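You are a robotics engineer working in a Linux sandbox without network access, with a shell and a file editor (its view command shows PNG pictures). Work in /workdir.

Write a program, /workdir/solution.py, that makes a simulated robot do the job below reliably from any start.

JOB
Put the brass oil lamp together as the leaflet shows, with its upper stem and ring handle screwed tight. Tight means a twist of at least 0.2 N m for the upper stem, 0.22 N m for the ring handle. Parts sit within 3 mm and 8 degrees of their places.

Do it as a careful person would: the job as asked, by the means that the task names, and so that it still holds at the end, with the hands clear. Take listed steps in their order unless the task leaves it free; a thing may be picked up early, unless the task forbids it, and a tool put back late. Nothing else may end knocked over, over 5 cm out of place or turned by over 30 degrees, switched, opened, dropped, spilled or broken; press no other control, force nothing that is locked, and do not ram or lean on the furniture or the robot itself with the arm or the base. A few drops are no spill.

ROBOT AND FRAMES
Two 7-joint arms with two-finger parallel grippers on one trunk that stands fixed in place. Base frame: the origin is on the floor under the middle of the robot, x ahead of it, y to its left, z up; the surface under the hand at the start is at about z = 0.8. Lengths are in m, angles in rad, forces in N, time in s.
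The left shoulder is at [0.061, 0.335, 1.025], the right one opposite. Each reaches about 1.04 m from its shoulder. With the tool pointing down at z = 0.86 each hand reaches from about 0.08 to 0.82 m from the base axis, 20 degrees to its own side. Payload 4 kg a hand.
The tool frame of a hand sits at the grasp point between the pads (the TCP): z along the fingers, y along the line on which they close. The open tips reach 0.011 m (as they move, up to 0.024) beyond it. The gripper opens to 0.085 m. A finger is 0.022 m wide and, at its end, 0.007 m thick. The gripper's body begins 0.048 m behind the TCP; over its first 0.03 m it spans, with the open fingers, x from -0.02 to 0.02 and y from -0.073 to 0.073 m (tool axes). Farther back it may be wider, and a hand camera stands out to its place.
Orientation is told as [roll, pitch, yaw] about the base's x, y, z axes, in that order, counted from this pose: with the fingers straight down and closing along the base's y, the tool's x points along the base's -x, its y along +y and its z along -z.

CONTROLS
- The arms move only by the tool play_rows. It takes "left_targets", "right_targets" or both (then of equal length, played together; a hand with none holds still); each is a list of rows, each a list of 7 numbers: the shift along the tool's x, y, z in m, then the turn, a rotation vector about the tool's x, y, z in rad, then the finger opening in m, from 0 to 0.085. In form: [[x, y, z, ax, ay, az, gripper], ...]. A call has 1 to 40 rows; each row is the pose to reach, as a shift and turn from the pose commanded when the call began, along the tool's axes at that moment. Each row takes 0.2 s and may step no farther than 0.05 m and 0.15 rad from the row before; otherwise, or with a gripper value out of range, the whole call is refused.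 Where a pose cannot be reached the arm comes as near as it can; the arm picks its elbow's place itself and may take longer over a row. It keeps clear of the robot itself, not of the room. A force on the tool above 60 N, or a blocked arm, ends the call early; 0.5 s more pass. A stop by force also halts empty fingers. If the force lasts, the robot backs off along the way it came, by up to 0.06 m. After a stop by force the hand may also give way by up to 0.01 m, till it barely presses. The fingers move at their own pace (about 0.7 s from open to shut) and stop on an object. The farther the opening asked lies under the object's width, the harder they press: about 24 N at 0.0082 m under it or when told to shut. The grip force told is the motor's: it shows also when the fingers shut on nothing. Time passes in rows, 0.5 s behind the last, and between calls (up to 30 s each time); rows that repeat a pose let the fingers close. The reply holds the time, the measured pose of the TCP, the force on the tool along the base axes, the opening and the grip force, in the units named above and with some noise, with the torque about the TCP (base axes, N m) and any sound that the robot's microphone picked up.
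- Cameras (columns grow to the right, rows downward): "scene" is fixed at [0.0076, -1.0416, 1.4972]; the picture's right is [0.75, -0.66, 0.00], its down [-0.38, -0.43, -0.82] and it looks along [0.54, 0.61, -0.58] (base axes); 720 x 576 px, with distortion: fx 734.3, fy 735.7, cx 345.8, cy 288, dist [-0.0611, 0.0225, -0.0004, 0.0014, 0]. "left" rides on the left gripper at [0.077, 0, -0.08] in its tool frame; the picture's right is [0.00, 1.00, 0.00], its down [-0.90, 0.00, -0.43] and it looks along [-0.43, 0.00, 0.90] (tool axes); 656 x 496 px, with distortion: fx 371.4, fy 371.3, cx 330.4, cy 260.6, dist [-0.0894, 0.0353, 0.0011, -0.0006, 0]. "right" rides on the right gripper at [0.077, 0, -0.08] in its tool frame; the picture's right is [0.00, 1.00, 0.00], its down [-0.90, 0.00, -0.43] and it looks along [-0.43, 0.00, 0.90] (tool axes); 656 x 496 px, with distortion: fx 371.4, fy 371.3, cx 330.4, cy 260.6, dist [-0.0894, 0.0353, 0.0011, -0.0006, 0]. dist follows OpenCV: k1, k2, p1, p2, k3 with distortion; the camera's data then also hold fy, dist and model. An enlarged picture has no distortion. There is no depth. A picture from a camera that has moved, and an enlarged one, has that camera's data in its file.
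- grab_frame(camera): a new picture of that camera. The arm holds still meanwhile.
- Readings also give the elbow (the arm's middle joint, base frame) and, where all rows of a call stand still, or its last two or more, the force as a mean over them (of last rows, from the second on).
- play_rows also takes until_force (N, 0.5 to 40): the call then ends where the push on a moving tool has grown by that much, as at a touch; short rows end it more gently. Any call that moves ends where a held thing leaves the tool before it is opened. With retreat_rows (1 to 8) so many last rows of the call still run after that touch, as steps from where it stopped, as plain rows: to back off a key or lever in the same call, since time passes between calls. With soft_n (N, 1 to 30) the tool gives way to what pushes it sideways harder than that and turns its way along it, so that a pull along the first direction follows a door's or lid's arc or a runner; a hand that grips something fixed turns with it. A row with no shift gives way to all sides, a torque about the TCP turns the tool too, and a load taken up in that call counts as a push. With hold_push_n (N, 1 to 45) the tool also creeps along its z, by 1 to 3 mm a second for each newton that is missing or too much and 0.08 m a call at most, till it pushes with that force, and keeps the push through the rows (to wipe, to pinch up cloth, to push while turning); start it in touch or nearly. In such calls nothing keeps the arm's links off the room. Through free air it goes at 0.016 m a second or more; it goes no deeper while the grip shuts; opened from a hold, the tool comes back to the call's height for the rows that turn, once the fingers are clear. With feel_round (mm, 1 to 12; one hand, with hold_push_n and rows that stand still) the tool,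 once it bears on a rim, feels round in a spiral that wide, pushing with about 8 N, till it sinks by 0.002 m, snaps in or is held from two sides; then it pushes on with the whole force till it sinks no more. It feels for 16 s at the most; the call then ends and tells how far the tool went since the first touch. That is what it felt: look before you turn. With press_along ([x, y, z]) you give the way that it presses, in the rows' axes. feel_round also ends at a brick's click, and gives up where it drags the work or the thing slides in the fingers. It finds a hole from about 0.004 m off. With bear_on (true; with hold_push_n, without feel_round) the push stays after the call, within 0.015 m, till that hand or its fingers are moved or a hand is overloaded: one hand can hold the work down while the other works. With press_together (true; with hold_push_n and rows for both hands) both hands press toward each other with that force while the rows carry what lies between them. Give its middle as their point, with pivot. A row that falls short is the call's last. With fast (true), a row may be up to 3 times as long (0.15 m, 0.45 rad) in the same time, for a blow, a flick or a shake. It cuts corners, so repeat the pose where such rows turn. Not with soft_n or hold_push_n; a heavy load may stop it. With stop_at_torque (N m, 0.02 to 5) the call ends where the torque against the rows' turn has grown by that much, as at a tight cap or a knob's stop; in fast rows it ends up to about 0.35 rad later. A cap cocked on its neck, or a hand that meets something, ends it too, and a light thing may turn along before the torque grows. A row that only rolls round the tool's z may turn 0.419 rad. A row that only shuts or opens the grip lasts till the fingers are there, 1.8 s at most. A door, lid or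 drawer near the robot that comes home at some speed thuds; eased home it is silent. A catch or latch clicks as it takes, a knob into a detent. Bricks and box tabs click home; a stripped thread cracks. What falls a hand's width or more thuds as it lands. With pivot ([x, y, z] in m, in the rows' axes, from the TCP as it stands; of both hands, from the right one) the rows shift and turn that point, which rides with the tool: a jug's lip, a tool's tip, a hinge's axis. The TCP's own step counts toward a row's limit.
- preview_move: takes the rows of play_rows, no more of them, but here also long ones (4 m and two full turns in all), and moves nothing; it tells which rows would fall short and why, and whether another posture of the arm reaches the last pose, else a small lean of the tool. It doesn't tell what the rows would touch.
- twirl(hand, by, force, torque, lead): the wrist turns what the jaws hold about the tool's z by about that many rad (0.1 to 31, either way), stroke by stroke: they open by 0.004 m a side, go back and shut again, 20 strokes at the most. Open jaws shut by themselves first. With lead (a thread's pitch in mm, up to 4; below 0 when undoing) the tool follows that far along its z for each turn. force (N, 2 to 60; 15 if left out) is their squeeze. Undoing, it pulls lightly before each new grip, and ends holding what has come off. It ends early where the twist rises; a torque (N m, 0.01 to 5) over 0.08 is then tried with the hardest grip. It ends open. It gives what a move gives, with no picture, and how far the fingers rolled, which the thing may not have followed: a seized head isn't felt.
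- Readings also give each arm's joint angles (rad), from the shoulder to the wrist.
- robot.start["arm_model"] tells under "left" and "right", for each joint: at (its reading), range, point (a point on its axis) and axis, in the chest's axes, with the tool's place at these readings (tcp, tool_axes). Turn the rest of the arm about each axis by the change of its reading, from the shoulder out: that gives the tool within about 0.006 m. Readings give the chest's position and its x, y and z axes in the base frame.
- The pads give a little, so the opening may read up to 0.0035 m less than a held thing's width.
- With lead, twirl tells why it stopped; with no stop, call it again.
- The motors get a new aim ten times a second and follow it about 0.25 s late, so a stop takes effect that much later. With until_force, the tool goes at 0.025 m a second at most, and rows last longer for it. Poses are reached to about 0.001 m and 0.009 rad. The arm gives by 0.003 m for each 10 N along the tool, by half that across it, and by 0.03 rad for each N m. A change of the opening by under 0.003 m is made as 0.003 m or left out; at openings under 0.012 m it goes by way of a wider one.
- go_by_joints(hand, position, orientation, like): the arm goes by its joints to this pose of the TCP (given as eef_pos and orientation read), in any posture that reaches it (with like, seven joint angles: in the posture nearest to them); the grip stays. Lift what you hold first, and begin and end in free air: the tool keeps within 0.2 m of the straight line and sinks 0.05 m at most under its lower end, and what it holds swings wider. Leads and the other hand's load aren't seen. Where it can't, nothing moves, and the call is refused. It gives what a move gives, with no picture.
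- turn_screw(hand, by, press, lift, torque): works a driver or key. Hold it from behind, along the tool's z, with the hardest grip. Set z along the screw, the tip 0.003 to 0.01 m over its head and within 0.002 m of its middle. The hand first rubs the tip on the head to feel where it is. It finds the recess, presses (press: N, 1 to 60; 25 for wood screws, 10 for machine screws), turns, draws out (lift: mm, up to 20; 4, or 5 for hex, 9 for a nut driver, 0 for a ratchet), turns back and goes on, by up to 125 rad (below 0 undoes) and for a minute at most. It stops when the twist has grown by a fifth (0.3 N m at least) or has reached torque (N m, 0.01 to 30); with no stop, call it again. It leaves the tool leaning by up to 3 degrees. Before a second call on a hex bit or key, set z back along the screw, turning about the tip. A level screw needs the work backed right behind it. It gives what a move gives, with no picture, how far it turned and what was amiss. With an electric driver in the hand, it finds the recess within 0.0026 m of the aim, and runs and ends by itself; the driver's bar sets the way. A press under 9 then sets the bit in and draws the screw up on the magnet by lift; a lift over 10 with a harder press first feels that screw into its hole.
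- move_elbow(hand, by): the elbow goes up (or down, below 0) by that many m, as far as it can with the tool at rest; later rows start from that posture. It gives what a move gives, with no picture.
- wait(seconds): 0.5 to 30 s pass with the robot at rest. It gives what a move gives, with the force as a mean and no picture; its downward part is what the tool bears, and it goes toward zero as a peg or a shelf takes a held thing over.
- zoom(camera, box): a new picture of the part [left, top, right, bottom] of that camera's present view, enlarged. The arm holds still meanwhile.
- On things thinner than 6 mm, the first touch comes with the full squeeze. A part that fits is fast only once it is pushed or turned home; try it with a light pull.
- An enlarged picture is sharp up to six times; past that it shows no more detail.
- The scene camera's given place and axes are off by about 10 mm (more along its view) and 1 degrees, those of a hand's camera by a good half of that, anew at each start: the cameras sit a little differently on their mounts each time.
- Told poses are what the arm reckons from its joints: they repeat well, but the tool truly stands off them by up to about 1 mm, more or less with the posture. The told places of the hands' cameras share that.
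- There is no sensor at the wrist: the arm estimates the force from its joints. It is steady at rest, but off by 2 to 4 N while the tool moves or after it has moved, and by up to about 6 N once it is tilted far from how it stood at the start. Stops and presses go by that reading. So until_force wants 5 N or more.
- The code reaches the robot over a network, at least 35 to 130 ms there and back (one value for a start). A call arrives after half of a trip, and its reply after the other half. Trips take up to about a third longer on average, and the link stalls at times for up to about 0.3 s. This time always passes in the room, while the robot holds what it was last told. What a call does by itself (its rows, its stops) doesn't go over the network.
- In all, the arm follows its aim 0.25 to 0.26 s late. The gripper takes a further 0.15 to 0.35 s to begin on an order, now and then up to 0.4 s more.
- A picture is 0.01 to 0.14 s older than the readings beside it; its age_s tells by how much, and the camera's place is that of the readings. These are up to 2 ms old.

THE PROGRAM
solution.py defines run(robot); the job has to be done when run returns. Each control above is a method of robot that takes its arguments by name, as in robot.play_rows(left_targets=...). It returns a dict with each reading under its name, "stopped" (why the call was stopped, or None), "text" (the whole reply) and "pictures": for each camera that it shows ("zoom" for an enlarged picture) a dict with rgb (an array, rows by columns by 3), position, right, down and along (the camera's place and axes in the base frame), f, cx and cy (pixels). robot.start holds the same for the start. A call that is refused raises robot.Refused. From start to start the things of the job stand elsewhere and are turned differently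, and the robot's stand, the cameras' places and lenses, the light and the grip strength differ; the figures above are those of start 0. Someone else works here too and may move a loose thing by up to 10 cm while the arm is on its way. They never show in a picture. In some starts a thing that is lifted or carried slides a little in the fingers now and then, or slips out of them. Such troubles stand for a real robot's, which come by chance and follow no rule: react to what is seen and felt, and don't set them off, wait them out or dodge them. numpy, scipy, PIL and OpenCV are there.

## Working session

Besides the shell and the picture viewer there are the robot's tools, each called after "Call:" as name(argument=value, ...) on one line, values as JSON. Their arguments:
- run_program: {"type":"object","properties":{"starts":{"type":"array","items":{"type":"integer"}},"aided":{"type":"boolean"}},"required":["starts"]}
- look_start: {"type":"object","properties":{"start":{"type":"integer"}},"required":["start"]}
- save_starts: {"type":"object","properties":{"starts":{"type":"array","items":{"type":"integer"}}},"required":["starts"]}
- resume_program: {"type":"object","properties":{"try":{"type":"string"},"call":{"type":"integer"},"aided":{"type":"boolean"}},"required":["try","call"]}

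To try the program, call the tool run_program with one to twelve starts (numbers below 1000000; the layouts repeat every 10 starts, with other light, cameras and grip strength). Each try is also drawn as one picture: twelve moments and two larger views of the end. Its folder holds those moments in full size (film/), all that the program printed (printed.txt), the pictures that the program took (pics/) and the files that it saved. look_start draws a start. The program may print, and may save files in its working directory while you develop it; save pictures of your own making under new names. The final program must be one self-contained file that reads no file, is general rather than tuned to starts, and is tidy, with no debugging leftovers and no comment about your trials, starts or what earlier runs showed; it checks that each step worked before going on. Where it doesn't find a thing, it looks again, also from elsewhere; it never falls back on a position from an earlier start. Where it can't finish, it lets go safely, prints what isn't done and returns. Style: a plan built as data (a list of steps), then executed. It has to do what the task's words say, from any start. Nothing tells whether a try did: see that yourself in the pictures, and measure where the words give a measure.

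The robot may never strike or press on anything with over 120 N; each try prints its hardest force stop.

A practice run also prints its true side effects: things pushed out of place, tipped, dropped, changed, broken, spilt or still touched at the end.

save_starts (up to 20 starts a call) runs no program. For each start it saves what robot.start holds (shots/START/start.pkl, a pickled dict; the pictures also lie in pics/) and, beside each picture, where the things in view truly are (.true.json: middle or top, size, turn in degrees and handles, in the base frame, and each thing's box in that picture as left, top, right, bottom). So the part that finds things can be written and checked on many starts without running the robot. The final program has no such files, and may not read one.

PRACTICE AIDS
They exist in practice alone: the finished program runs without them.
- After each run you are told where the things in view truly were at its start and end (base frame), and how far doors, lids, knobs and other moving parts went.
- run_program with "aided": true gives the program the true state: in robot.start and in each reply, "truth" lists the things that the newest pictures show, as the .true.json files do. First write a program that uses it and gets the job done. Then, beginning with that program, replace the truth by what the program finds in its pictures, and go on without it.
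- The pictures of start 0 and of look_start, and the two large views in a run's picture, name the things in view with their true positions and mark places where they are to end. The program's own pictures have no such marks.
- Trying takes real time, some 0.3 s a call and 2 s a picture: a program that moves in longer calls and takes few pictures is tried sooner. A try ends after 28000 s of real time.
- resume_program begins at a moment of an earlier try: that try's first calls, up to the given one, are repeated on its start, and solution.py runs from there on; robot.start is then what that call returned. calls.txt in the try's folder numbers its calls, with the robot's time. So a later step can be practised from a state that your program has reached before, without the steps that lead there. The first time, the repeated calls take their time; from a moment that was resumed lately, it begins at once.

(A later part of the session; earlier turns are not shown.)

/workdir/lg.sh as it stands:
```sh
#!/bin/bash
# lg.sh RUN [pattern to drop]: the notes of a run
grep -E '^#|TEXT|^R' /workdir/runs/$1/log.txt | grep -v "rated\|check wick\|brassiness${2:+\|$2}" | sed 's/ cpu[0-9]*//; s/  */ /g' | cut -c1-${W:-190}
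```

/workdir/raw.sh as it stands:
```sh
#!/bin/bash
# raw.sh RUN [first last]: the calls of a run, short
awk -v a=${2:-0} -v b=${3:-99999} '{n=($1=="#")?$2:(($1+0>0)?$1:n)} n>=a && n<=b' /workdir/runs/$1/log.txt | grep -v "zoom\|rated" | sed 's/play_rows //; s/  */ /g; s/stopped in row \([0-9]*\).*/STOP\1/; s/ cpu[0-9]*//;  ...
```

```bash
cd /workdir && cat src/i_survey.py | sed -n 130,209p; cat tmp/all.sh tmp/sim.py tmp/t41.py
```

```text
        shown = shown + onto_field(view, free.astype(np.float32), table + MAT_THICKNESS, cell)
    mask = cv2.morphologyEx((blue > 0.65 * shown + 0.5).astype(np.uint8), cv2.MORPH_OPEN, np.ones((3, 3)))
    labels = ndimage.label(cv2.dilate(mask, np.ones((13, 13))))[0] * mask
    mats = []
    for k in np.nonzero(np.bincount(labels.ravel())[1:] * cell ** 2 > 0.01)[0] + 1:
        middle, size, angle = cv2.minAreaRect((field_points(cell)[labels == k] / MM).astype(np.float32))
        shape = Shape(prism(oblong(size[0] / 2 - 0.5, size[1] / 2 - 0.5), 0, MAT_THICKNESS / MM))
        mats.append((shape, shifted(spin(angle * DEG), (middle[0] * MM, middle[1] * MM, table))))
    return mats


def stereo_points(a, b):
    """The points of the room that two views, side by side, both show."""
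    if (inv(a.T) @ b.T)[0, 3] < 0:
        a, b = b, a
    x = unit(b.eye - a.eye)
    y = unit(np.cross(a.T[:3, 2], x))
    R = np.stack([x, y, np.cross(x, y)], 1)

    def level(view, image):
        return cv2.warpPerspective(image, a.K @ R.T @ view.T[:3, :3] @ np.linalg.inv(view.K), tuple(view.size))

    def detail(view):
        grey = np.log(cv2.GaussianBlur(view.rgb.sum(2, dtype=np.float32), (0, 0), 0.8) + 30)
        return level(view, np.clip(128 + 250 * (grey - cv2.GaussianBlur(grey, (0, 0), 6)), 0, 255).astype(np.uint8))

    matcher = cv2.StereoSGBM_create(4, 112, 7, 400, 3000, 1, 31, 12, 150, 1)
    left, right = (np.pad(detail(view), ((0, 0), (116, 0)), constant_values=128) for view in (a, b))
    shift = matcher.compute(left, right)[:, 116:].astype(np.float32) / 16
    grid = np.moveaxis(np.indices(shift.shape, np.float32)[::-1], 0, -1)
    textured = cv2.blur(np.abs(cv2.Sobel(left[:, 116:], cv2.CV_32F, 1, 0)), (9, 9)) > 22
    in_both = level(a, unhidden(a)) & cv2.remap(level(b, unhidden(b)), grid[..., 0] - shift, grid[..., 1], cv2.INTER_NEAREST)
    known = (shift > 4) & textured & (in_both > 0) & (grid % 2 == 0).all(-1)
    depth = a.K[0, 0] * np.linalg.norm(b.eye - a.eye) / shift[known]
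    return (a.eye + (a.rays(grid[known]) * depth[:, None]) @ R.T).astype(np.float32)


def find_edge(clouds, table):
    """The table's front edge, as the slope and offset of x over y."""
    points = np.concatenate([cloud[np.abs(cloud[:, 2] - table) < 5 * MM] for cloud in clouds])
    bands = np.arange(-0.3, 0.31, 0.1)
    fronts = [np.percentile(np.r_[points[np.abs(points[:, 1] - y) < 0.05, 0], 0.6], 2) for y in bands]
    return tuple(stats.theilslopes(fronts, bands)[:2])


def find_relief(views, clouds, table, cell=0.01):
    """The height of whatever stands on the table, over a grid."""
    shape = (*(FIELD_SIZE / cell).round().astype(int), 40)
    corner = np.r_[FIELD_ORIGIN, table]
    hits, passed = np.zeros((2, *shape), np.int8)
    for points in clouds:
        hits += np.histogramdd(points, shape, np.c_[corner, corner + cell * np.array(shape)])[0] >= 5
    hits = np.where(hits > 0, ndimage.maximum_filter(hits, 3), 0)
    voxels = corner + cell * (np.argwhere(hits) + 0.5)
    for view, points in zip(views, clouds):
        uv, depth = view.project(points)
        nearest = np.full(view.size // 4 + 1, np.inf)
        np.minimum.at(nearest, tuple((uv[view.inside(uv)] // 4).astype(int).T), depth[view.inside(uv)])
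        uv, depth = view.project(voxels)
        behind = ndimage.minimum_filter(nearest, 4)[tuple(np.clip(uv // 4, 0, view.size // 4).astype(int).T)]
        passed[hits > 0] += view.inside(uv) & np.isfinite(behind) & (behind > depth + 0.025)
    solid = hits > 2 * passed
    labels = ndimage.label(ndimage.binary_dilation(solid, np.ones((3, 3, 3))))[0]
    solid &= (np.bincount(labels[solid], minlength=labels.max() + 1) >= 12)[labels]
    return ndimage.grey_closing(np.where(solid.any(2), (39.5 - solid[..., ::-1].argmax(2)) * cell, 0), 3)


def clutter_points(bench, relief, cell=0.01):
    """Points over the things in the relief that are neither mats nor parts of the lamp."""
    at = np.dstack([field_points(cell) + cell / 2, bench.table + relief])
    tall = at[..., 2] > np.maximum(bench.ground(at, 0.015), bench.table) + 0.018
    parts = cKDTree(np.concatenate([np.empty((0, 3))] + [apply(thing.T, thing.kind.shape.cloud(6 * MM)) for thing in bench.things]))
    tall &= parts.query(at, distance_upper_bound=0.03)[0] > 0.022
    labels = ndimage.label(tall, np.ones((3, 3)))[0]
    tall &= np.bincount(labels.ravel())[labels] >= 5
    height = np.where(tall, relief + cell / 2, 0)
    low = np.maximum(ndimage.minimum_filter(height, 3), cell / 2)
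    columns = [np.c_[np.tile(spot[:2], (len(z), 1)), bench.table + z]
               for spot, a, b in zip(at[tall], low[tall], height[tall]) for z in [np.arange(b, a - cell / 2, -cell)]]
    return np.concatenate([np.empty((0, 3)), *columns])
#!/bin/bash
cd /workdir; export OMP_NUM_THREADS=1 OPENBLAS_NUM_THREADS=1
(python3 -m tmp.sim ${1:-01234} $3 > tmp/a.txt 2>&1 & python3 -m tmp.sim ${2:-56789} $3 > tmp/b.txt 2>&1; wait); cat tmp/a.txt tmp/b.txt
"""planner-only run of the whole plan with perfect sight"""
from dev import *
import dev
from tmp.fake import FakeRobot
class Sim(FakeRobot):
    width=0.0
    def play_rows(self,**k):
        h='left' if 'left_targets' in k else 'right'
        r=super().play_rows(**k)
        r[h+'_finger_gap']=max(r[h+'_finger_gap'],self.width if r[h+'_finger_gap']<1e-6 else 0)
        r[h+'_finger_force']=30;r[h+'_moment']=np.zeros(3);r[h+'_force']=np.zeros(3)
        return r
def fake_fit(guesses,*a,**k):
    for g in guesses: g.shown=g.borne=np.array([0.1])
    return np.zeros(3)
def fake_home(self):
    self.arm.robot.width=self.thread.width*MM
    for _ in range(2): self.stroke(0.0,np.pi,0.08,0.3)
    return True
real_pick=dev.pick
def fake_pick(bench,transfer):
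    transfer.arm.robot.width=transfer.width
    return real_pick(bench,transfer)
dev.fit=fake_fit;dev.pick=fake_pick;dev.zoom_on=lambda *a,**k:None;dev.fingers_in=lambda v:[];dev.sight=lambda *a:0.0
dev.check_seats=lambda *a:None;dev.checkpoint=lambda *a:None;dev.spy=lambda a:None;dev.Winder.wind_home=fake_home
dev.find_again=lambda *a:None;dev.Arm.zoom=lambda *a:None
LOG=[]
def lognote(*w):
    if w[0] in ('plan','SETBACK','screw','spot','aside','slots','steady'): LOG.append(' '.join(map(dev._fmt,w)))
dev.note=lognote
def load(L):
    b,arms=restore('tmp/benches/state_0000_%d.pkl'%L,None)
    if b.missing:
        for t in truth(L):
            if KIND[t['name']] in b.missing:
                b.add(truth_thing(t));b.clutter=b.clutter[cKDTree(apply(b.things[-1].T,b.things[-1].kind.shape.cloud(.004))).query(b.clutter)[0]>.025]
    return ready(b,arms)
def ready(b,arms):
    for k,v in Bench().__dict__.items(): b.__dict__.setdefault(k,v)
    for a in arms.values(): a.offset=np.zeros(3)
    sim=Sim(arms)
    b.clutter=b.clutter[b.clutter[:,0]>np.polyval(b.edge,b.clutter[:,1])]
    for a in arms.values(): a.readings.update(sim.put(a,a.q))
    return b,arms
def go(b,arms):
    LOG.clear();t=time.process_time()
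    try:
        with contextlib.redirect_stdout(None): dev.carry_out(b,arms)
        res='ok'
    except Trouble as e: res='FAIL %s: %s'%(dev.next_step(b),e)
    return res,time.process_time()-t
if __name__=='__main__':
    dev.checkpoint=lambda name,st: dev._P(open("tmp/benches/state_0000_%d%s.pkl"%(L,name),"wb")).dump(st)
    dev.Recorder=Sim;Sim.count=0
    for L in map(int,sys.argv[1]):
        b,arms=load(L);res,t=go(b,arms)
        plans=[l for l in LOG if l.startswith('plan')]
        print(L,res,'cpu %.0f'%t,'calls',arms['left'].robot.n,'plans',len(plans),'setbacks',sum(l.startswith('SETB') for l in LOG),flush=True)
        if sys.argv[2:]: print('\n'.join('   '+l for l in LOG if sys.argv[2] in l))
"""planner-only run from a saved state of batch 036: t41 CHECKPOINT pattern starts..."""
from tmp.sim import *
import tmp.sim as S
dev.Recorder=Sim;Sim.count=0
for s in sys.argv[3:]:
    f=glob.glob(f'runs/{s if "_" in s else "036_start"+s}/state_*_{sys.argv[1]}.pkl')
    if not f: continue
    b,arms=ready(*restore(sorted(f)[-1],None));res,t=go(b,arms)
    print(s,res,'cpu %.0f'%t,'setbacks',sum(l.startswith('SETB') for l in LOG),flush=True)
    print('\n'.join('   '+l for l in LOG if any(p in l for p in sys.argv[2].split('|'))))
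```

```bash
cd /workdir && W=200 ./raw.sh 048_start63 166 183; W=200 ./raw.sh 048_start60 858 865;  W=200 ./raw.sh 048_start66 396 402; W=200 ./raw.sh 048_start66 462 469;  W=200 ./raw.sh 048_start69 226 233; W=200 ./raw.sh 048_start69 660 666
```

```text
166 t259 l n1 [g50.5] -> [ 472.3 173.5 1152.9] F [-0.3 -0.4 -0.5] M [-0.57 0.07 -0.15] gap 50.6/0 
167 t266 go_by_joints l {'position': [0.523, 0.223, 1.027]} -> [ 523.4 223.6 1026.7] F [-0.5 -0.4 0. ] M [-0.63 -0.05 0.02] gap 50.6/0 
168 t272 go_by_joints l {'position': [0.535, 0.276, 0.874]} -> [534.9 276. 874.4] F [-0.7 -0.1 -0.2] M [-0.45 -0.03 0.02] gap 50.6/0 
169 t273 l n1 [-0.58 0.1 -0.47 -0.04 0.25 -0.05 50.5 ] -> [535.8 276.8 874.1] F [-0.5 -0.1 -0.3] M [-0.5 0.04 0.06] gap 50.6/0 
# 170 pick baluster left [0.81] [199.] [ 0.72 -0.16 -0.01] -0.00
171 t274 l n1 [ 0.26 -0.13 0.07 0.01 -0.26 0.09 50.5 ] -> [535.4 276.6 874.4] F [ 0.2 -0.5 0.3] M [-0.45 0.07 -0.03] gap 50.6/0 
172 t276 l n9 [-0.09 -0.38 45. -0.04 0.14 -0.05 50.5 ] {'until_force': 12} -> [521.6 244.5 844.6] F [-0.1 1.3 -1.2] M [-0.77 0.13 -0.08] gap 50.6/0 
173 t278 l n1 [g0.] -> [521.6 244.7 844.6] F [-0.1 1.3 -1.1] M [-0.72 0.11 -0.06] gap 32.6/37 
# 173 gripped 32.60 32.50 36.8
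174 t279 l n5 [ 27.42 0. -22.85 0. 0. 0. 0. ] -> [521.7 245.3 881.4] F [ 1.1 1.1 -2.6] M [-0.66 0.13 -0.2 ] gap 25.6/37 
175 t282 l n11 [ 254.59 -144.83 33.52 7.33 -0.19 -6.03 0. ] -> [ 575.6 12.8 1054.4] F [-0.1 0.8 -2.4] M [-0.68 0.1 0.17] gap 25.6/37 
176 t283 l n2 [-0.69 -0.2 59.06 -0.1 0.26 -0.11 0. ] -> [ 563.8 -30.4 1015.3] F [ 2.6 0.2 -2.4] M [-0.69 0.19 -0.26] gap 25.3/37 
177 t284 l n1 [ 0.65 -0.19 -0.75 0. -0.08 0. 0. ] -> [ 563.7 -30.8 1016.6] F [ 1.6 0.8 -2.2] M [-0.74 0.2 -0.2 ] gap 25.3/37 
178 t285 l n3 [-28.5 -11.86 -34.1 0. 0. 0. 0. ] -> [ 583.3 5.8 1021.8] F [-3.4 -2.6 5.7] M [-0.8 0.41 -0.03] gap 25.3/37 
# 180 poor sight [0.21 0.16] [0.37 0.61]
# 180 sight baluster [0.4 0.25] [-2.45 -0.05 -0.93] [ 0.17 16.78 0.1 ] lamp [0.36 0.62] [213. 57.] [ 0.14 1.11 -0.1 ] 0.00
181 t288 l n10 [-245.19 122.91 -75.63 -6.77 -0.53 5.73 0. ] -> [582.2 100.9 959.4] F [ 0.8 -0.7 -0.4] M [-0.4 0.12 -0.23] gap 0.0/30 STOP4
 TEXT heard: thud
# 183 slid [-2.68 1.33 0. ]
# 183 check lamp foot [0.92 0.89] [277. 256.] [-0.16 0.08 0.37] [ 0. 0. -0.]
# 183 check baluster [0.06 0.08] [179. 181.] [ 1.41 -0.78 -0.93] [-0.37 -0.87 0.12]
858 t1597 r n7 [-49.35 -0.58 200.5 0.02 -0.02 -0.17 40. ] -> [ 571.5 -321. 894.2] F [-1.6 1.7 -0.5] M [-0.09 -0.18 0.05] gap 40.0/0 
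859 t1597 r n1 [ 0.55 0.02 0.43 0.04 0.16 0.22 40. ] -> [ 571.6 -320.8 893.1] F [-1.8 0.3 -1.3] M [-0.09 -0.25 0.07] gap 40.0/0 
# 860 pick ring handle right [0.93] [251.] [-1.09 0.43 -0.23] 0.01
861 t1598 r n1 [ 0.77 1.24 -0.4 0.09 0.16 0.27 40. ] -> [ 570.1 -321.6 893.7] F [-2.2 -0.3 1.3] M [ 0.37 -0.23 0.06] gap 40.0/0 
862 t1601 r n9 [-0.49 0.15 44.92 -0.28 -0.07 -0.35 40. ] {'until_force': 12} -> [ 568.4 -332.1 849.5] F [-0.1 0.3 0.3] M [ 0.04 -0.03 0.1 ] gap 40.0/0 
863 t1602 r n1 [g0.] -> [ 568.3 -332. 850.8] F [-0.1 1.5 1.2] M [-0.08 -0.07 0.06] gap 22.9/22 
# 863 gripped 22.90 22.00 22.3
864 t1603 r n5 [ 8.2 0.23 -33.37 0. 0. 0. 0. ] -> [ 568. -331.9 871.5] F [-1.5 -1.7 -0.7] M [ 0.38 -0.15 0.05] gap 0.0/17 STOP4
# 864 SETBACK mount the ring handle the ring handle slipped out of the fingers
# 864 CHECKPOINT trouble
865 t1605 r n1 [g85.] -> [ 567.7 -331.9 871.4] F [-1.5 -2. -0.5] M [ 0.4 -0.16 0.02] gap 85.3/0 
396 t661 r n1 [-0.24 0.31 -0.38 -0.21 0.09 -0.06 25.6 ] -> [ 782.2 -291.7 889. ] F [0.2 0.1 1.8] M [ 0.16 -0.06 0. ] gap 25.7/0 
# 397 pick upper stem right [0.77] [287.] [ 0.83 -1.26 -0.03] -0.29
398 t662 r n1 [ 0.88 1.5 0.01 0.15 -0.31 0.22 25.6 ] -> [ 782.5 -293.4 889.3] F [2.2 0.7 1.5] M [ 0.12 0.26 -0.16] gap 25.4/0 
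399 t665 r n10 [ 0.67 -0.19 45.23 0.03 0.38 0.22 25.6 ] {'until_force': 12} -> [ 789. -294.3 844.8] F [1.8 0.3 2.6] M [-0.01 0.21 -0.08] gap 25.4/0 
400 t666 r n1 [g0.] -> [ 789. -294.4 844.9] F [1.8 0. 2.5] M [-0.02 0.18 -0.07] gap 8.2/30 
# 400 gripped 8.20 7.60 30.4
401 t668 r n5 [ 4.87 0.17 -34.33 0. 0. 0. 0. ] -> [ 789.3 -294. 879.3] F [2.4 0. 0.6] M [ 0.15 0.3 -0.07] gap 0.0/22 STOP5
# 401 SETBACK mount the upper stem the upper stem slipped out of the fingers
# 401 CHECKPOINT trouble
402 t670 r n1 [g85.] -> [ 789.3 -294. 879.2] F [2.4 0.1 0.7] M [ 0.12 0.29 -0.08] gap 85.0/0 
462 t796 go_by_joints r {'position': [0.829, -0.189, 0.88]} -> [ 828.8 -189.4 879.4] F [3.2 1.3 2.2] M [0.01 0.51 0.05] gap 36.7/0 
463 t797 r n1 [ 0.09 0.22 -0.67 -0.12 -0.15 0.05 36.17] -> [ 828.9 -189.5 880.7] F [3.2 0.5 1.7] M [0.08 0.53 0.05] gap 36.7/0 
# 464 pick upper stem right [0.8] [218.] [ 0.24 -1.06 0.03] -0.02
465 t798 r n1 [-0.81 0.72 0.54 -0.06 -0.15 0.07 36.17] -> [ 828.6 -189.9 880. ] F [2.6 0.4 1.4] M [ 0.05 0.32 -0.05] gap 36.7/0 
466 t800 r n9 [ 0.03 0.62 44.99 0.23 0.24 -0.13 36.17] {'until_force': 12} -> [ 842.8 -189.1 837.3] F [1.7 0.9 1.3] M [ 0.07 0.19 -0.07] gap 36.7/0 
467 t801 r n1 [g0.] -> [ 843.4 -189.1 837.4] F [0.3 1.8 1.3] M [-0.13 -0.17 -0.11] gap 30.0/30 
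# 467 gripped 30.00 30.17 30.3
468 t802 r n5 [ 8.08 6.87 -33.21 0. 0. 0. 0. ] -> [ 842.5 -189.2 854.7] F [2.2 0.4 0.8] M [-0.05 0.26 -0.07] gap 0.0/25 STOP3
# 468 SETBACK mount the upper stem the upper stem slipped out of the fingers
# 468 CHECKPOINT trouble
469 t804 r n1 [g85.] -> [ 842.5 -189.1 854.3] F [2.4 0.4 0.7] M [-0.07 0.26 -0.08] gap 85.0/0 
226 t372 l n5 [-132.37 43.54 -16.03 11.79 -20.14 -16.35 45. ] -> [515.8 214.5 883.8] F [-0.2 -0.1 3. ] M [ 0. -0.02 0.46] gap 45.5/0 
227 t373 l n1 [ 0.65 1.16 -1.2 0.12 -0.39 0.25 45. ] -> [514.9 214.3 885.1] F [ 1.2 -0.1 0.9] M [-0.02 0.1 0.36] gap 45.5/0 
# 228 pick brass bead left [0.9] [157.] [-0.84 -0.05 0.03] 0.00
229 t374 l n1 [ 0.01 1.05 -0.11 -0.24 -0.16 0.04 45. ] -> [513.7 213.8 885.6] F [0.7 0.1 0.7] M [-0.05 0.01 0.27] gap 45.5/0 
230 t376 l n10 [ 0. -0.24 45.33 -0.01 0.3 0.04 45. ] {'until_force': 12} -> [521. 195.7 844.8] F [-1.7 0.4 1.9] M [-0.09 -0.21 0.33] gap 45.5/0 
231 t378 l n1 [g0.] -> [520.9 195.8 844.8] F [-1.4 0. 2.4] M [-0.01 -0.19 0.36] gap 26.4/40 
# 231 gripped 26.40 27.00 40.0
232 t380 l n5 [ 14.45 0.06 -31.42 0. 0. 0. 0. ] -> [520.5 196.2 879.5] F [ 0.1 -0.3 0.2] M [-0.28 -0.04 0.13] gap 0.0/32 STOP5
# 232 SETBACK mount the brass bead the brass bead slipped out of the fingers
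# 232 CHECKPOINT trouble
233 t381 l n1 [g85.] -> [520.6 196.2 879.7] F [ 0.1 -0.3 0.2] M [-0.27 -0.05 0.13] gap 84.7/0 
660 t1134 r n1 [ 0.53 0.15 -0.57 0.11 0.46 0.07 40. ] -> [ 648.4 -240.5 885. ] F [ 1.6 0.5 -0.8] M [0. 0. 0.] gap 40.0/0 
# 661 pick ring handle right [0.92] [239.] [-2.37 -0.43 -0.09] 0.27
662 t1134 r n1 [-0.83 -2.32 0.22 -0.35 -0.4 -0.52 40. ] -> [ 645.6 -241.4 885.2] F [1.1 0.7 1.3] M [ 0.07 -0.03 0.05] gap 40.0/0 
663 t1137 r n9 [ 0.48 0.28 44.87 0.13 0.23 -0.01 40. ] {'until_force': 12} -> [ 645. -260.7 844.9] F [2.4 1. 0.8] M [0.06 0.11 0. ] gap 40.0/0 
664 t1138 r n1 [g0.] -> [ 644.2 -261.3 845.9] F [ 2.4 -0.3 0.4] M [ 0.11 0.2 -0.06] gap 21.6/40 
# 664 gripped 21.60 22.00 40.0
665 t1140 r n5 [-15.14 -0.21 -30.49 0. 0. 0. 0. ] -> [ 644.8 -261. 879.5] F [ 2.8 -0.4 -0.4] M [ 0.18 0.3 -0.09] gap 0.0/32 STOP5
# 665 SETBACK mount the ring handle the ring handle slipped out of the fingers
# 665 CHECKPOINT trouble
666 t1142 r n1 [g85.] -> [ 644.8 -261. 879.4] F [ 2.5 -0.5 0. ] M [ 0.19 0.27 -0.13] gap 85.1/0 
```

```bash
cd /workdir && grep -h "SETBACK" runs/048_start6*/log.txt | cut -d' ' -f5- | sort | uniq -c | sort -rn | head -50; for s in 0 1 2 3 4 5 6 7 8 9; do grep -h " plan " runs/048_start6$s/log.txt | grep -v "None\|wick\|lamp shade" | cut -d' ' -f2,5- | head -30 | cut -c1-150; echo; done
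```

```text
     14 mount the wick holder the wick holder is not to be seen
      7 mount the wick holder there is no way to bring the wick holder to its place
      6 mount the baluster the baluster is not to be seen
      5 mount the upper stem the fingers met something on the way to the upper stem
      3 stand the lamp foot not in its seat: lamp foot
      2 mount the wick holder the fingers missed the wick holder
      2 mount the upper stem the upper stem slipped out of the fingers
      2 mount the ring handle the ring handle slipped out of the fingers
      1 screw the upper stem not in its seat: wick holder, wick holder
      1 screw the ring handle the ring handle is not where it was
      1 screw the ring handle the fingers have lost the part that they turn
      1 mount the wick holder not in its seat: wick holder
      1 mount the upper stem not in its seat: wick holder, wick holder, wick holder
      1 mount the ring handle the ring handle has slid in the fingers
      1 mount the ring handle the right arm was stopped: stopped in row 15 (right hand): the force on the tool passed its limit at 88 N (the readings are from after the stop); the commanded pose is now the measured one
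      1 mount the ring handle the fingers missed the ring handle
      1 mount the ring handle not in its seat: wick holder, wick holder
      1 mount the font lid the font lid could not be brought into its seat
      1 mount the fluted collar the fluted collar could not be brought into its seat
      1 mount the brass bead the brass bead slipped out of the fingers
      1 mount the baluster the lamp foot is not where it was
      1 mount the baluster not in its seat: baluster
143 font lid 24 4 left 1.79 w20 | tilt 0 az -104 camz 0.00 open 38 c 0.40 | tilt 0 az 0 camz 0.00 open 38 c 0.73
173 lamp foot 24 1 right 0.40 w8 | tilt 35 az 50 camz 0.57 open 26 c 0.17 | tilt 35 az 60 camz 0.57 open 26 c 0.19
263 lamp foot 24 1 left 0.31 w8 | tilt 35 az -55 camz 0.57 open 26 c 0.13 | tilt 35 az -60 camz 0.57 open 26 c 0.14
359 lamp foot 24 1 right 0.50 w8 | tilt 0 az -85 camz -0.00 open 26 c 0.06 | tilt 0 az 0 camz 0.00 open 26 c 0.05
448 lamp foot 24 1 right 0.64 w8 | tilt 35 az 110 camz -0.57 open 26 c 0.15 | tilt 35 az 120 camz -0.57 open 26 c 0.15
463 baluster 24 1 left 0.91 w32 | tilt 45 az -98 camz 0.71 open 50 c 0.35 | tilt 45 az -90 camz 0.71 open 50 c 0.37
497 drip pan 24 1 left 1.48 w24 | tilt 45 az 35 camz 0.71 open 42 c 0.35 | tilt 45 az -105 camz 0.71 open 42 c 0.72
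524 brass bead 48 1 left 1.56 w27 | tilt 7 az 18 camz -0.13 open 45 c 0.27 | tilt 50 az -120 camz 0.77 open 45 c 1.19
550 oil font 4 1 left 0.41 w55 | tilt 25 az -90 camz 0.42 open 73 c 0.12 | tilt 25 az -90 camz 0.42 open 73 c 0.12
669 font lid 24 1 left 1.51 w20 | tilt 15 az -10 camz 0.26 open 38 c 0.15 | tilt 15 az -75 camz 0.26 open 38 c 0.26
694 upper stem 24 1 right 1.79 w26 | tilt 22 az -40 camz -0.38 open 44 c 0.83 | tilt 70 az 75 camz 0.94 open 44 c 0.45
804 shade bar 2 1 right 2.37 w20 | tilt 5 az 29 camz 0.09 open 38 c 0.24 | tilt 5 az -42 camz 0.09 open 38 c 0.93
831 fluted collar 8 1 right 1.17 w29 | tilt 5 az 3 camz 0.09 open 47 c 0.31 | tilt 5 az 15 camz 0.09 open 47 c 0.41
855 ring handle 2 1 right 4.62 w22 | tilt 14 az -103 camz 0.23 open 40 c 0.25 | tilt 115 az 60 camz 0.91 open 40 c 1.93
920 ring handle 2 1 right 5.26 w22 | tilt 14 az -111 camz 0.24 open 40 c 0.34 | tilt 115 az 60 camz 0.91 open 40 c 1.88

207 lamp foot 24 1 right 0.29 w8 | tilt 35 az 49 camz 0.57 open 26 c 0.12 | tilt 35 az 60 camz 0.57 open 26 c 0.13
225 baluster 24 1 left 1.00 w32 | tilt 45 az -85 camz 0.71 open 50 c 0.32 | tilt 45 az -90 camz 0.71 open 50 c 0.66
252 drip pan 24 1 left 1.52 w24 | tilt 37 az 15 camz 0.54 open 42 c 0.44 | tilt 45 az -90 camz 0.71 open 42 c 0.71
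276 brass bead 48 1 left 1.83 w27 | tilt 35 az -101 camz 0.57 open 45 c 0.37 | tilt 35 az -75 camz 0.57 open 45 c 0.45
299 oil font 4 1 left 0.37 w55 | tilt 25 az -90 camz 0.42 open 73 c 0.14 | tilt 25 az -60 camz 0.42 open 73 c 0.06
419 font lid 24 1 right 1.71 w20 | tilt 20 az 80 camz 0.34 open 38 c 0.32 | tilt 20 az 45 camz 0.34 open 38 c 0.30
447 upper stem 24 1 right 1.27 w26 | tilt 22 az -6 camz -0.38 open 44 c 0.46 | tilt 70 az 75 camz 0.94 open 44 c 0.35
543 shade bar 2 1 right 2.84 w20 | tilt 20 az -93 camz 0.34 open 38 c 0.66 | tilt 20 az -8 camz 0.34 open 38 c 1.05
570 fluted collar 8 1 right 1.61 w27 | tilt 15 az -89 camz 0.26 open 45 c 0.66 | tilt 15 az 38 camz 0.26 open 45 c 0.51
594 ring handle 2 4 right 9.15 w38 | tilt 6 az 53 camz -0.11 open 56 c 1.49 | tilt 6 az -49 camz -0.11 open 56 c 6.56
594 ring handle 1 4 right 5.03 w38 | tilt 32 az 36 camz -0.52 open 56 c 1.14 | tilt 71 az -37 camz 0.89 open 56 c 0.61
623 ring handle 2 1 right 0.33 w6 | tilt 25 az 45 camz 0.42 open 24 c 0.13 | tilt 25 az 45 camz 0.42 open 24 c 0.12

144 shade bar 2 3 left 3.83 w20 | tilt 0 az -89 camz 0.00 open 38 c 0.47 | tilt 0 az 0 camz 0.00 open 38 c 2.53
181 lamp foot 24 1 right 0.21 w8 | tilt 35 az 50 camz 0.57 open 26 c 0.06 | tilt 35 az 60 camz 0.57 open 26 c 0.11
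196 baluster 24 1 left 1.03 w32 | tilt 45 az -98 camz 0.71 open 50 c 0.33 | tilt 45 az -90 camz 0.71 open 50 c 0.52
223 drip pan 24 1 left 1.36 w24 | tilt 45 az 20 camz 0.71 open 42 c 0.28 | tilt 45 az -90 camz 0.71 open 42 c 0.71
248 brass bead 48 1 left 2.19 w27 | tilt 25 az -54 camz 0.42 open 45 c 0.78 | tilt 25 az -75 camz 0.42 open 45 c 1.04
272 oil font 4 1 left 0.34 w55 | tilt 25 az -90 camz 0.42 open 73 c 0.13 | tilt 25 az -75 camz 0.42 open 73 c 0.03
393 font lid 24 1 right 1.24 w20 | tilt 0 az -59 camz 0.00 open 38 c 0.12 | tilt 0 az 162 camz -0.00 open 38 c 0.46
419 upper stem 1 4 right 7.74 w77 | tilt 14 az 18 camz 0.25 open 85 c 0.33 | tilt 14 az 38 camz 0.25 open 85 c 5.55
442 upper stem 24 1 right 1.00 w26 | tilt 22 az 121 camz -0.37 open 44 c 0.21 | tilt 70 az 105 camz 0.94 open 44 c 0.37
535 shade bar 2 1 left 2.68 w20 | tilt 20 az 0 camz 0.34 open 38 c 0.50 | tilt 20 az -25 camz 0.34 open 38 c 1.04
564 fluted collar 8 1 right 1.79 w29 | tilt 15 az 39 camz 0.26 open 47 c 0.91 | tilt 15 az 45 camz 0.26 open 47 c 0.44
591 ring handle 2 4 right 4.25 w38 | tilt 31 az 86 camz -0.52 open 44 c 1.94 | tilt 70 az 60 camz 0.94 open 56 c 0.51
657 ring handle 1 4 right 11.21 w25 | tilt 40 az 27 camz -0.64 open 31 c 2.22 | tilt 41 az 113 camz -0.65 open 43 c 6.20
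682 ring handle 2 1 right 4.17 w22 | tilt 14 az -12 camz 0.24 open 40 c 0.18 | tilt 115 az 60 camz 0.91 open 40 c 1.62

145 lamp foot 24 1 right 0.28 w8 | tilt 35 az 50 camz 0.57 open 26 c 0.12 | tilt 35 az 60 camz 0.57 open 26 c 0.13
163 baluster 24 1 left 1.10 w32 | tilt 50 az -114 camz 0.77 open 50 c 0.46 | tilt 50 az -105 camz 0.77 open 50 c 0.48

148 lamp foot 24 1 right 0.29 w8 | tilt 35 az 34 camz 0.57 open 26 c 0.12 | tilt 35 az 60 camz 0.57 open 26 c 0.13
167 baluster 24 1 left 1.04 w32 | tilt 45 az -101 camz 0.71 open 50 c 0.33 | tilt 45 az -105 camz 0.71 open 50 c 0.52
193 drip pan 24 1 left 1.52 w24 | tilt 45 az 35 camz 0.71 open 42 c 0.38 | tilt 45 az -105 camz 0.71 open 42 c 0.71
220 brass bead 48 1 left 1.88 w27 | tilt 25 az -69 camz 0.42 open 45 c 0.38 | tilt 25 az -90 camz 0.42 open 45 c 0.60
243 oil font 4 1 left 0.34 w55 | tilt 25 az -90 camz 0.42 open 73 c 0.10 | tilt 25 az -90 camz 0.42 open 73 c 0.07
363 font lid 24 1 right 1.28 w20 | tilt 0 az -77 camz 0.00 open 38 c 0.21 | tilt 0 az 98 camz 0.00 open 38 c 0.41
437 font lid 24 1 right 1.65 w20 | tilt 35 az 70 camz 0.57 open 38 c 0.26 | tilt 35 az 30 camz 0.57 open 38 c 0.29
479 upper stem 24 1 right 3.01 w26 | tilt 16 az 27 camz -0.12 open 44 c 1.02 | tilt 85 az 45 camz 1.00 open 44 c 0.86
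583 shade bar 2 1 right 2.70 w20 | tilt 0 az 166 camz -0.00 open 38 c 0.48 | tilt 0 az 97 camz -0.00 open 38 c 1.03
613 fluted collar 8 1 right 1.61 w27 | tilt 10 az -125 camz 0.18 open 45 c 0.65 | tilt 10 az 23 camz 0.17 open 45 c 0.52
634 fluted collar 8 1 right 1.90 w29 | tilt 16 az -146 camz -0.27 open 47 c 0.66 | tilt 15 az -15 camz -0.26 open 47 c 0.67
657 ring handle 2 1 right 3.46 w22 | tilt 66 az -46 camz 0.92 open 40 c 0.40 | tilt 35 az 0 camz -0.57 open 40 c 0.90

172 lamp foot 24 1 left 0.30 w8 | tilt 35 az -55 camz 0.57 open 26 c 0.12 | tilt 35 az -60 camz 0.57 open 26 c 0.14
188 baluster 24 1 left 0.89 w32 | tilt 45 az -86 camz 0.71 open 50 c 0.26 | tilt 45 az -90 camz 0.71 open 50 c 0.44
213 drip pan 24 1 left 1.38 w24 | tilt 45 az 35 camz 0.71 open 42 c 0.27 | tilt 45 az -90 camz 0.71 open 42 c 0.74
239 brass bead 48 1 left 1.67 w27 | tilt 35 az -99 camz 0.57 open 45 c 0.18 | tilt 35 az -75 camz 0.57 open 45 c 0.48
262 oil font 4 1 left 0.42 w55 | tilt 20 az -89 camz 0.34 open 73 c 0.15 | tilt 20 az -60 camz 0.34 open 73 c 0.09
381 font lid 24 1 left 1.32 w20 | tilt 0 az 49 camz 0.00 open 38 c 0.43 | tilt 0 az 128 camz -0.00 open 38 c 0.22
405 upper stem 24 1 right 2.01 w8 | tilt 24 az -5 camz -0.30 open 26 c 0.75 | tilt 75 az 75 camz 0.97 open 26 c 0.25
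508 shade bar 2 1 left 2.88 w20 | tilt 30 az -99 camz 0.50 open 38 c 0.72 | tilt 30 az -12 camz 0.50 open 38 c 0.70
537 fluted collar 8 1 right 1.62 w29 | tilt 20 az 43 camz 0.34 open 47 c 0.23 | tilt 20 az 75 camz 0.34 open 47 c 0.43
564 ring handle 2 1 right 0.33 w6 | tilt 30 az 90 camz 0.50 open 24 c 0.21 | tilt 30 az 60 camz 0.50 open 24 c 0.06

147 lamp foot 24 1 left 0.34 w8 | tilt 35 az -39 camz 0.57 open 26 c 0.12 | tilt 35 az -60 camz 0.57 open 26 c 0.18
165 baluster 24 1 left 0.90 w32 | tilt 55 az 65 camz 0.82 open 50 c 0.32 | tilt 55 az -90 camz 0.82 open 50 c 0.26
193 drip pan 24 1 left 1.49 w24 | tilt 45 az 35 camz 0.71 open 42 c 0.37 | tilt 45 az -90 camz 0.71 open 42 c 0.74
219 brass bead 48 1 left 2.00 w27 | tilt 35 az -86 camz 0.57 open 45 c 0.53 | tilt 35 az -60 camz 0.57 open 45 c 0.47
243 oil font 4 1 left 0.40 w55 | tilt 25 az -90 camz 0.42 open 73 c 0.17 | tilt 25 az -60 camz 0.42 open 73 c 0.06
363 font lid 24 1 right 1.99 w20 | tilt 37 az 16 camz 0.54 open 38 c 0.48 | tilt 45 az 75 camz 0.71 open 38 c 0.37
392 upper stem 24 1 right 2.37 w8 | tilt 8 az -7 camz 0.14 open 26 c 0.85 | tilt 100 az 45 camz 0.98 open 26 c 0.48
459 upper stem 1 4 right 10.99 w30 | tilt 18 az 7 camz 0.23 open 36 c 1.92 | tilt 17 az 3 camz 0.23 open 48 c 5.85
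522 upper stem 24 1 right 4.97 w26 | tilt 17 az -6 camz -0.12 open 37 c 2.27 | tilt 85 az 75 camz 1.00 open 44 c 0.92
626 shade bar 2 1 left 4.47 w20 | tilt 35 az -78 camz 0.57 open 26 c 1.80 | tilt 35 az -11 camz 0.57 open 38 c 1.23
655 fluted collar 8 1 left 1.73 w27 | tilt 35 az -43 camz 0.57 open 45 c 0.37 | tilt 35 az -22 camz 0.57 open 45 c 0.35
680 ring handle 2 4 right 7.44 w22 | tilt 17 az -3 camz 0.29 open 40 c 0.94 | tilt 16 az 50 camz 0.28 open 40 c 5.81
680 ring handle 1 4 right 5.27 w38 | tilt 65 az -17 camz 0.91 open 56 c 1.83 | tilt 39 az -71 camz -0.59 open 56 c 0.40

148 lamp foot 24 1 right 0.28 w8 | tilt 35 az 51 camz 0.57 open 26 c 0.11 | tilt 35 az 60 camz 0.57 open 26 c 0.13
164 baluster 24 1 left 0.93 w32 | tilt 45 az 50 camz 0.71 open 50 c 0.32 | tilt 45 az -105 camz 0.71 open 50 c 0.32
196 drip pan 24 1 left 1.56 w24 | tilt 45 az 5 camz 0.71 open 42 c 0.48 | tilt 45 az -105 camz 0.71 open 42 c 0.71
223 brass bead 48 1 left 1.73 w27 | tilt 45 az -117 camz 0.71 open 45 c 0.50 | tilt 45 az -105 camz 0.71 open 45 c 1.04
246 oil font 4 1 left 0.36 w55 | tilt 25 az -90 camz 0.42 open 73 c 0.11 | tilt 25 az -90 camz 0.42 open 73 c 0.09
365 font lid 24 1 right 1.25 w20 | tilt 1 az 165 camz -0.02 open 38 c 0.14 | tilt 0 az -163 camz -0.00 open 38 c 0.46
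391 upper stem 24 4 right 8.52 w26 | tilt 15 az -59 camz 0.05 open 32 c 2.13 | tilt 2 az 45 camz 0.04 open 44 c 5.60
391 upper stem 1 4 right 8.52 w26 | tilt 15 az -59 camz 0.05 open 32 c 2.13 | tilt 2 az 45 camz 0.04 open 44 c 5.60
458 upper stem 24 4 right 9.44 w26 | tilt 15 az -60 camz 0.04 open 32 c 2.32 | tilt 2 az 45 camz 0.04 open 44 c 5.72
458 upper stem 1 4 right 9.44 w26 | tilt 15 az -60 camz 0.04 open 32 c 2.32 | tilt 2 az 45 camz 0.04 open 44 c 5.72
524 upper stem 24 4 right 9.64 w26 | tilt 15 az -59 camz 0.04 open 37 c 2.03 | tilt 2 az 45 camz 0.04 open 44 c 5.61
524 upper stem 1 4 right 9.64 w26 | tilt 15 az -59 camz 0.04 open 37 c 2.03 | tilt 2 az 45 camz 0.04 open 44 c 5.61
588 upper stem 24 4 right 10.73 w26 | tilt 16 az -60 camz 0.04 open 32 c 2.52 | tilt 2 az 45 camz 0.04 open 44 c 5.61
588 upper stem 1 4 right 10.73 w26 | tilt 16 az -60 camz 0.04 open 32 c 2.52 | tilt 2 az 45 camz 0.04 open 44 c 5.61
651 upper stem 24 4 right 11.34 w26 | tilt 15 az -60 camz 0.04 open 32 c 2.53 | tilt 2 az 45 camz 0.04 open 44 c 5.61
651 upper stem 1 4 right 11.34 w26 | tilt 15 az -60 camz 0.04 open 32 c 2.53 | tilt 2 az 45 camz 0.04 open 44 c 5.61
715 upper stem 24 4 right 11.87 w26 | tilt 15 az -60 camz 0.04 open 32 c 2.35 | tilt 2 az 45 camz 0.04 open 44 c 5.72
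715 upper stem 1 4 right 11.08 w77 | tilt 29 az -76 camz 0.48 open 85 c 1.54 | tilt 29 az 68 camz 0.48 open 85 c 6.09
741 upper stem 24 1 left 1.33 w8 | tilt 7 az 164 camz -0.12 open 26 c 0.15 | tilt 85 az -75 camz 1.00 open 26 c 0.22

147 lamp foot 24 1 left 0.32 w8 | tilt 35 az -39 camz 0.57 open 26 c 0.12 | tilt 35 az -60 camz 0.57 open 26 c 0.16
165 baluster 24 1 left 0.78 w32 | tilt 45 az -86 camz 0.71 open 50 c 0.23 | tilt 45 az -75 camz 0.71 open 50 c 0.37
190 drip pan 24 1 left 1.41 w24 | tilt 45 az 35 camz 0.71 open 42 c 0.30 | tilt 45 az -75 camz 0.71 open 42 c 0.74
217 brass bead 48 1 left 1.65 w27 | tilt 35 az -84 camz 0.57 open 45 c 0.17 | tilt 35 az -60 camz 0.57 open 45 c 0.47
241 oil font 4 1 left 0.32 w55 | tilt 25 az -48 camz 0.42 open 73 c 0.08 | tilt 25 az -60 camz 0.42 open 73 c 0.06
358 font lid 24 1 right 1.60 w20 | tilt 20 az 35 camz 0.34 open 38 c 0.13 | tilt 20 az 75 camz 0.34 open 38 c 0.39
382 upper stem 24 1 right 1.13 w8 | tilt 15 az -33 camz -0.26 open 26 c 0.22 | tilt 50 az 75 camz 0.77 open 26 c 0.16

150 lamp foot 24 1 left 0.39 w8 | tilt 35 az -39 camz 0.57 open 26 c 0.14 | tilt 35 az -60 camz 0.57 open 26 c 0.21
168 baluster 24 1 left 0.95 w32 | tilt 50 az -83 camz 0.77 open 50 c 0.39 | tilt 50 az -90 camz 0.77 open 50 c 0.40
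193 drip pan 24 1 left 1.49 w24 | tilt 45 az 35 camz 0.71 open 42 c 0.35 | tilt 45 az -90 camz 0.71 open 42 c 0.75
223 brass bead 48 1 left 2.20 w27 | tilt 25 az -69 camz 0.42 open 45 c 0.70 | tilt 25 az -75 camz 0.42 open 45 c 0.60
288 brass bead 48 1 left 2.34 w27 | tilt 55 az -114 camz 0.82 open 45 c 0.64 | tilt 55 az -105 camz 0.82 open 45 c 0.63
313 oil font 4 1 left 0.40 w55 | tilt 25 az -90 camz 0.42 open 73 c 0.12 | tilt 25 az -75 camz 0.42 open 73 c 0.11
432 font lid 24 1 right 1.59 w20 | tilt 20 az 50 camz 0.34 open 38 c 0.13 | tilt 20 az 75 camz 0.34 open 38 c 0.37
458 upper stem 24 1 right 5.03 w8 | tilt 23 az 89 camz 0.38 open 26 c 1.51 | tilt 115 az 45 camz 0.91 open 26 c 1.39
571 shade bar 1 4 right 3.03 w20 | tilt 41 az 47 camz 0.65 open 38 c 0.35 | tilt 41 az 66 camz 0.65 open 38 c 1.11
600 shade bar 2 1 left 2.52 w20 | tilt 25 az -75 camz 0.42 open 38 c 0.52 | tilt 25 az -28 camz 0.42 open 38 c 0.76
627 fluted collar 8 1 right 1.64 w29 | tilt 35 az -96 camz 0.58 open 47 c 0.55 | tilt 65 az 105 camz 0.91 open 47 c 0.69
655 ring handle 2 4 right 6.94 w22 | tilt 26 az -96 camz -0.44 open 40 c 0.34 | tilt 26 az -86 camz -0.44 open 40 c 6.11
655 ring handle 1 4 right 6.94 w22 | tilt 26 az -96 camz -0.44 open 40 c 0.34 | tilt 26 az -86 camz -0.44 open 40 c 6.11
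721 ring handle 2 4 right 6.29 w22 | tilt 5 az 136 camz 0.06 open 40 c 0.13 | tilt 4 az 61 camz 0.07 open 40 c 5.46
721 ring handle 1 4 right 6.29 w22 | tilt 5 az 136 camz 0.06 open 40 c 0.13 | tilt 4 az 61 camz 0.07 open 40 c 5.46
745 ring handle 2 4 right 3.81 w38 | tilt 37 az -106 camz -0.59 open 56 c 1.36 | tilt 65 az -45 camz 0.91 open 56 c 0.46
773 ring handle 2 1 right 0.39 w6 | tilt 25 az 43 camz 0.42 open 24 c 0.22 | tilt 25 az 60 camz 0.42 open 24 c 0.09
```

```bash
cd /workdir && W=170 ./raw.sh 048_start60 172 196 | cut -c1-190; ./lg.sh 048_start60 | sed -n 1,70p | grep -i "foot\|spot\|slid" | cut -c1-170
```

```text
172 t268 go_by_joints l {'position': [0.527, 0.297, 0.965]} -> [526.1 296.5 965.1] F [-1.5 2.2 -0.5] M [-0.34 -0.11 -0.27] gap 85.3/0 
# 173 plan lamp foot 24 1 right 0.40 w8 | tilt 35 az 50 camz 0.57 open 26 c 0.17 | tilt 35 az 60 camz 0.57 open 26 c 0.19
174 t274 go_by_joints l {'position': [0.414, 0.216, 0.985]} -> [413.7 215.7 985.1] F [1.1 1.4 1.4] M [-0.27 0.22 -0.06] gap 85.3/0 
175 t279 go_by_joints l {'position': [0.471, 0.123, 1.153]} -> [ 471.2 123.3 1153. ] F [0. 0.7 1.9] M [ 0.24 0.19 -0.15] gap 85.3/0 
176 t280 r n1 [g25.8] -> [ 470.9 -303.2 1153.1] F [ 2.7 1.8 -1.5] M [-0.05 0.31 0.06] gap 26.4/0 
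177 t284 go_by_joints r {'position': [0.562, -0.237, 1.054]} -> [ 562.2 -236.7 1054.6] F [ 1.6 1.8 -2.6] M [-0.04 0.13 -0.06] gap 26.4/0 
178 t288 go_by_joints r {'position': [0.629, -0.085, 0.982]} -> [629.5 -84.6 982.6] F [ 1.7 1.8 -0.8] M [-0.18 0.24 0. ] gap 26.4/0 
179 t289 r n1 [-0.58 -0.35 0.38 -0.13 -0.15 -0.09 25.8 ] -> [629.3 -84.7 981.7] F [ 1.6 2.6 -2.6] M [-0.17 0.07 0.02] gap 26.4/0 
# 180 pick lamp foot right [0.93] [392.] [-0.61 -0.94 0. ] -0.00
181 t290 r n1 [-0.81 -0.13 -0.87 0.19 0.36 0.19 25.8 ] -> [628.5 -85.5 982.1] F [ 3.1 0. -2.1] M [0.19 0.41 0.08] gap 26.4/0 
182 t292 r n10 [-0.28 0.15 45.1 -0.21 -0.21 -0.14 25.8 ] {'until_force': 12} -> [644.7 -66.3 944.9] F [ 0.7 1.6 -2.7] M [0.04 0.1 0.01] gap 26.4/0 
183 t293 r n1 [g0.] -> [644.4 -66.3 944.7] F [-0.6 1.8 -3.1] M [ 0. 0.04 -0.07] gap 8.1/22 
# 183 gripped 8.10 7.80 21.7
184 t295 r n5 [ 20.35 0.09 -28.94 0. 0. 0. 0. ] -> [644.6 -66.4 979.7] F [ 1.9 1.2 -13.7] M [-0.09 0.33 -0.01] gap 8.1/21 
185 t296 r n4 [-64.82 -49.58 -45.79 5.67 0.11 -7.88 0. ] -> [559.8 -95.3 990.8] F [4.9 1.4 0.5] M [-0.02 -0.26 -0.07] gap 9.3/22 
186 t297 r n1 [-8.45 -3.51 7.05 1.36 -0.93 0.33 0. ] -> [557.4 -95.3 986.5] F [ 5.6 1.2 10.4] M [ 0.18 -0.16 0.14] gap 9.9/21 
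187 t298 r n22 [-25.72 -1.53 33.78 0.34 -0.3 0.25 0. ] {'until_force': 7} -> [559. -93.8 988.6] F [ 3.8 3.2 -4.8] M [0.09 0.37 0.16] gap 7.7/21 STOP4
188 t301 r n1 [g25.8] -> [558.8 -93.2 989.5] F [ 0.9 2.2 -0.3] M [-0.27 0.19 0.03] gap 26.4/0 
189 t302 r n4 [ 0.14 0.73 -44.99 0. 0. 0. 25.8 ] -> [ 545.1 -118.3 1020.2] F [ 1. 0.2 -1.8] M [-0.05 0.24 0.1 ] gap 26.4/0 
# 191 slid [0.37 0.04 0. ]
# 191 check lamp foot [0.07 0.11] [637. 391.] [0.38 0.04 0.21] [0. 0. -0.]
192 t304 r n1 [g85.] -> [ 545. -118.2 1019.9] F [ 1. 0.2 -1.8] M [-0.04 0.22 0.1 ] gap 85.3/0 
193 t308 go_by_joints r {'position': [0.485, -0.09, 1.041]} -> [ 485.2 -90. 1041.4] F [ 0.7 2.1 -1. ] M [-0.29 -0.03 0.07] gap 85.3/0 
195 t314 go_by_joints r {'position': [0.528, -0.147, 1.016]} -> [ 527.7 -147.1 1016.3] F [-0.3 0.9 -0.5] M [-0.1 -0.02 -0.09] gap 85.3/0 
196 t319 go_by_joints r {'position': [0.588, -0.158, 1.041]} -> [ 588.4 -158.4 1041. ] F [-0.2 0.4 -2.6] M [0.07 0.33 0.01] gap 85.3/0 
# 74 sites 17 (lamp foot oil font drip pan shade bar lamp shade lamp shade font lid upper stem ring handle baluster brass bead fluted collar wick holder wick holder wick 
# 143 spot [559.25 -90. 800.28] [650.16 -59.54 800.3 ] (-0.00 0.45)
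# 173 plan lamp foot 24 1 right 0.40 w8 | tilt 35 az 50 camz 0.57 open 26 c 0.17 | tilt 35 az 60 camz 0.57 open 26 c 0.19
# 180 pick lamp foot right [0.93] [392.] [-0.61 -0.94 -0. ] -0.00
# 191 slid [0.37 0.04 0. ]
# 191 check lamp foot [0.07 0.11] [637. 391.] [0.38 0.04 0.21] [-0. -0. -0.]
# 199 slid [0.52 0.28 0. ]
# 199 check lamp foot [0.15 0.16 0.11] [654. 654. 587.] [0.53 0.29 0.02] [-0. -0. -0.]
# 199 SETBACK stand the lamp foot not in its seat: lamp foot
# 240 sites 3 (lamp foot wick holder)
# 263 spot [559.25 -90. 800.28] [581.94 -59.74 800.79] (-0.00 0.45)
# 263 plan lamp foot 24 1 left 0.31 w8 | tilt 35 az -55 camz 0.57 open 26 c 0.13 | tilt 35 az -60 camz 0.57 open 26 c 0.14
# 270 pick lamp foot left [0.89] [394.] [-1.14 -0.63 -0.03] 0.00
# 281 slid [ 0.41 1.17 -0. ]
# 281 check lamp foot [0.11 0.21] [381. 655.] [ 0.42 1.2 -0.09] [-0. -0. -0.]
# 291 slid [-0.07 0.11 -0. ]
# 291 check lamp foot [0.2 0.18 0.14] [653. 652. 592.] [-0.07 0.12 -0.02] [ 0. -0. -0.]
# 291 SETBACK stand the lamp foot not in its seat: lamp foot
# 332 sites 4 (lamp foot wick holder wick holder)
# 359 spot [559.25 -90. 800.28] [562.15 -69.08 800.54] (-0.00 0.45)
# 359 plan lamp foot 24 1 right 0.50 w8 | tilt 0 az -85 camz -0.00 open 26 c 0.06 | tilt 0 az 0 camz 0.00 open 26 c 0.05
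# 363 pick lamp foot right [0.86] [586.] [-0.77 -1.37 0.01] -0.00
# 374 slid [-0.85 -0.37 0. ]
# 374 check lamp foot [0.11 0.24] [658. 574.] [-0.87 -0.38 0.05] [-0. -0. -0.]
# 383 slid [1.73 0.03 0. ]
# 383 check lamp foot [0.31 0.2 0.18] [654. 655. 592.] [1.77 0.03 0.41] [-0. 0. -0.]
# 383 SETBACK stand the lamp foot not in its seat: lamp foot
# 424 sites 3 (lamp foot wick holder)
# 448 spot [559.25 -90. 800.28] [565.36 -75.45 800.69] (-0.00 0.45)
# 448 plan lamp foot 24 1 right 0.64 w8 | tilt 35 az 110 camz -0.57 open 26 c 0.15 | tilt 35 az 120 camz -0.57 open 26 c 0.15
# 452 pick lamp foot right [0.85] [618.] [-2. 1.29 -0.02] 0.00
# 463 slid [-2.65 4.92 -0. ]
# 463 check lamp foot [0.87 0.44] [593. 556.] [-0.07 0.13 -0.36] [-0. 0. -0.]
# 481 slid [-2.07 4.32 0. ]
# 481 check lamp foot [0.83 0.8 ] [ 92. 648.] [-0.05 0.11 0.76] [-0. -0. 0.]
# 481 SETBACK mount the baluster the lamp foot is not where it was
# 492 slide False [ 0.33 -0.41 1.81]
# 497 slid [-0.36 0.36 0. ]
# 497 check lamp foot [0.89 0.86] [288. 265.] [0.01 0. 0.31] [ 0. -0. -0.]
# 519 slide False [-0.29 -0.47 1.62]
```

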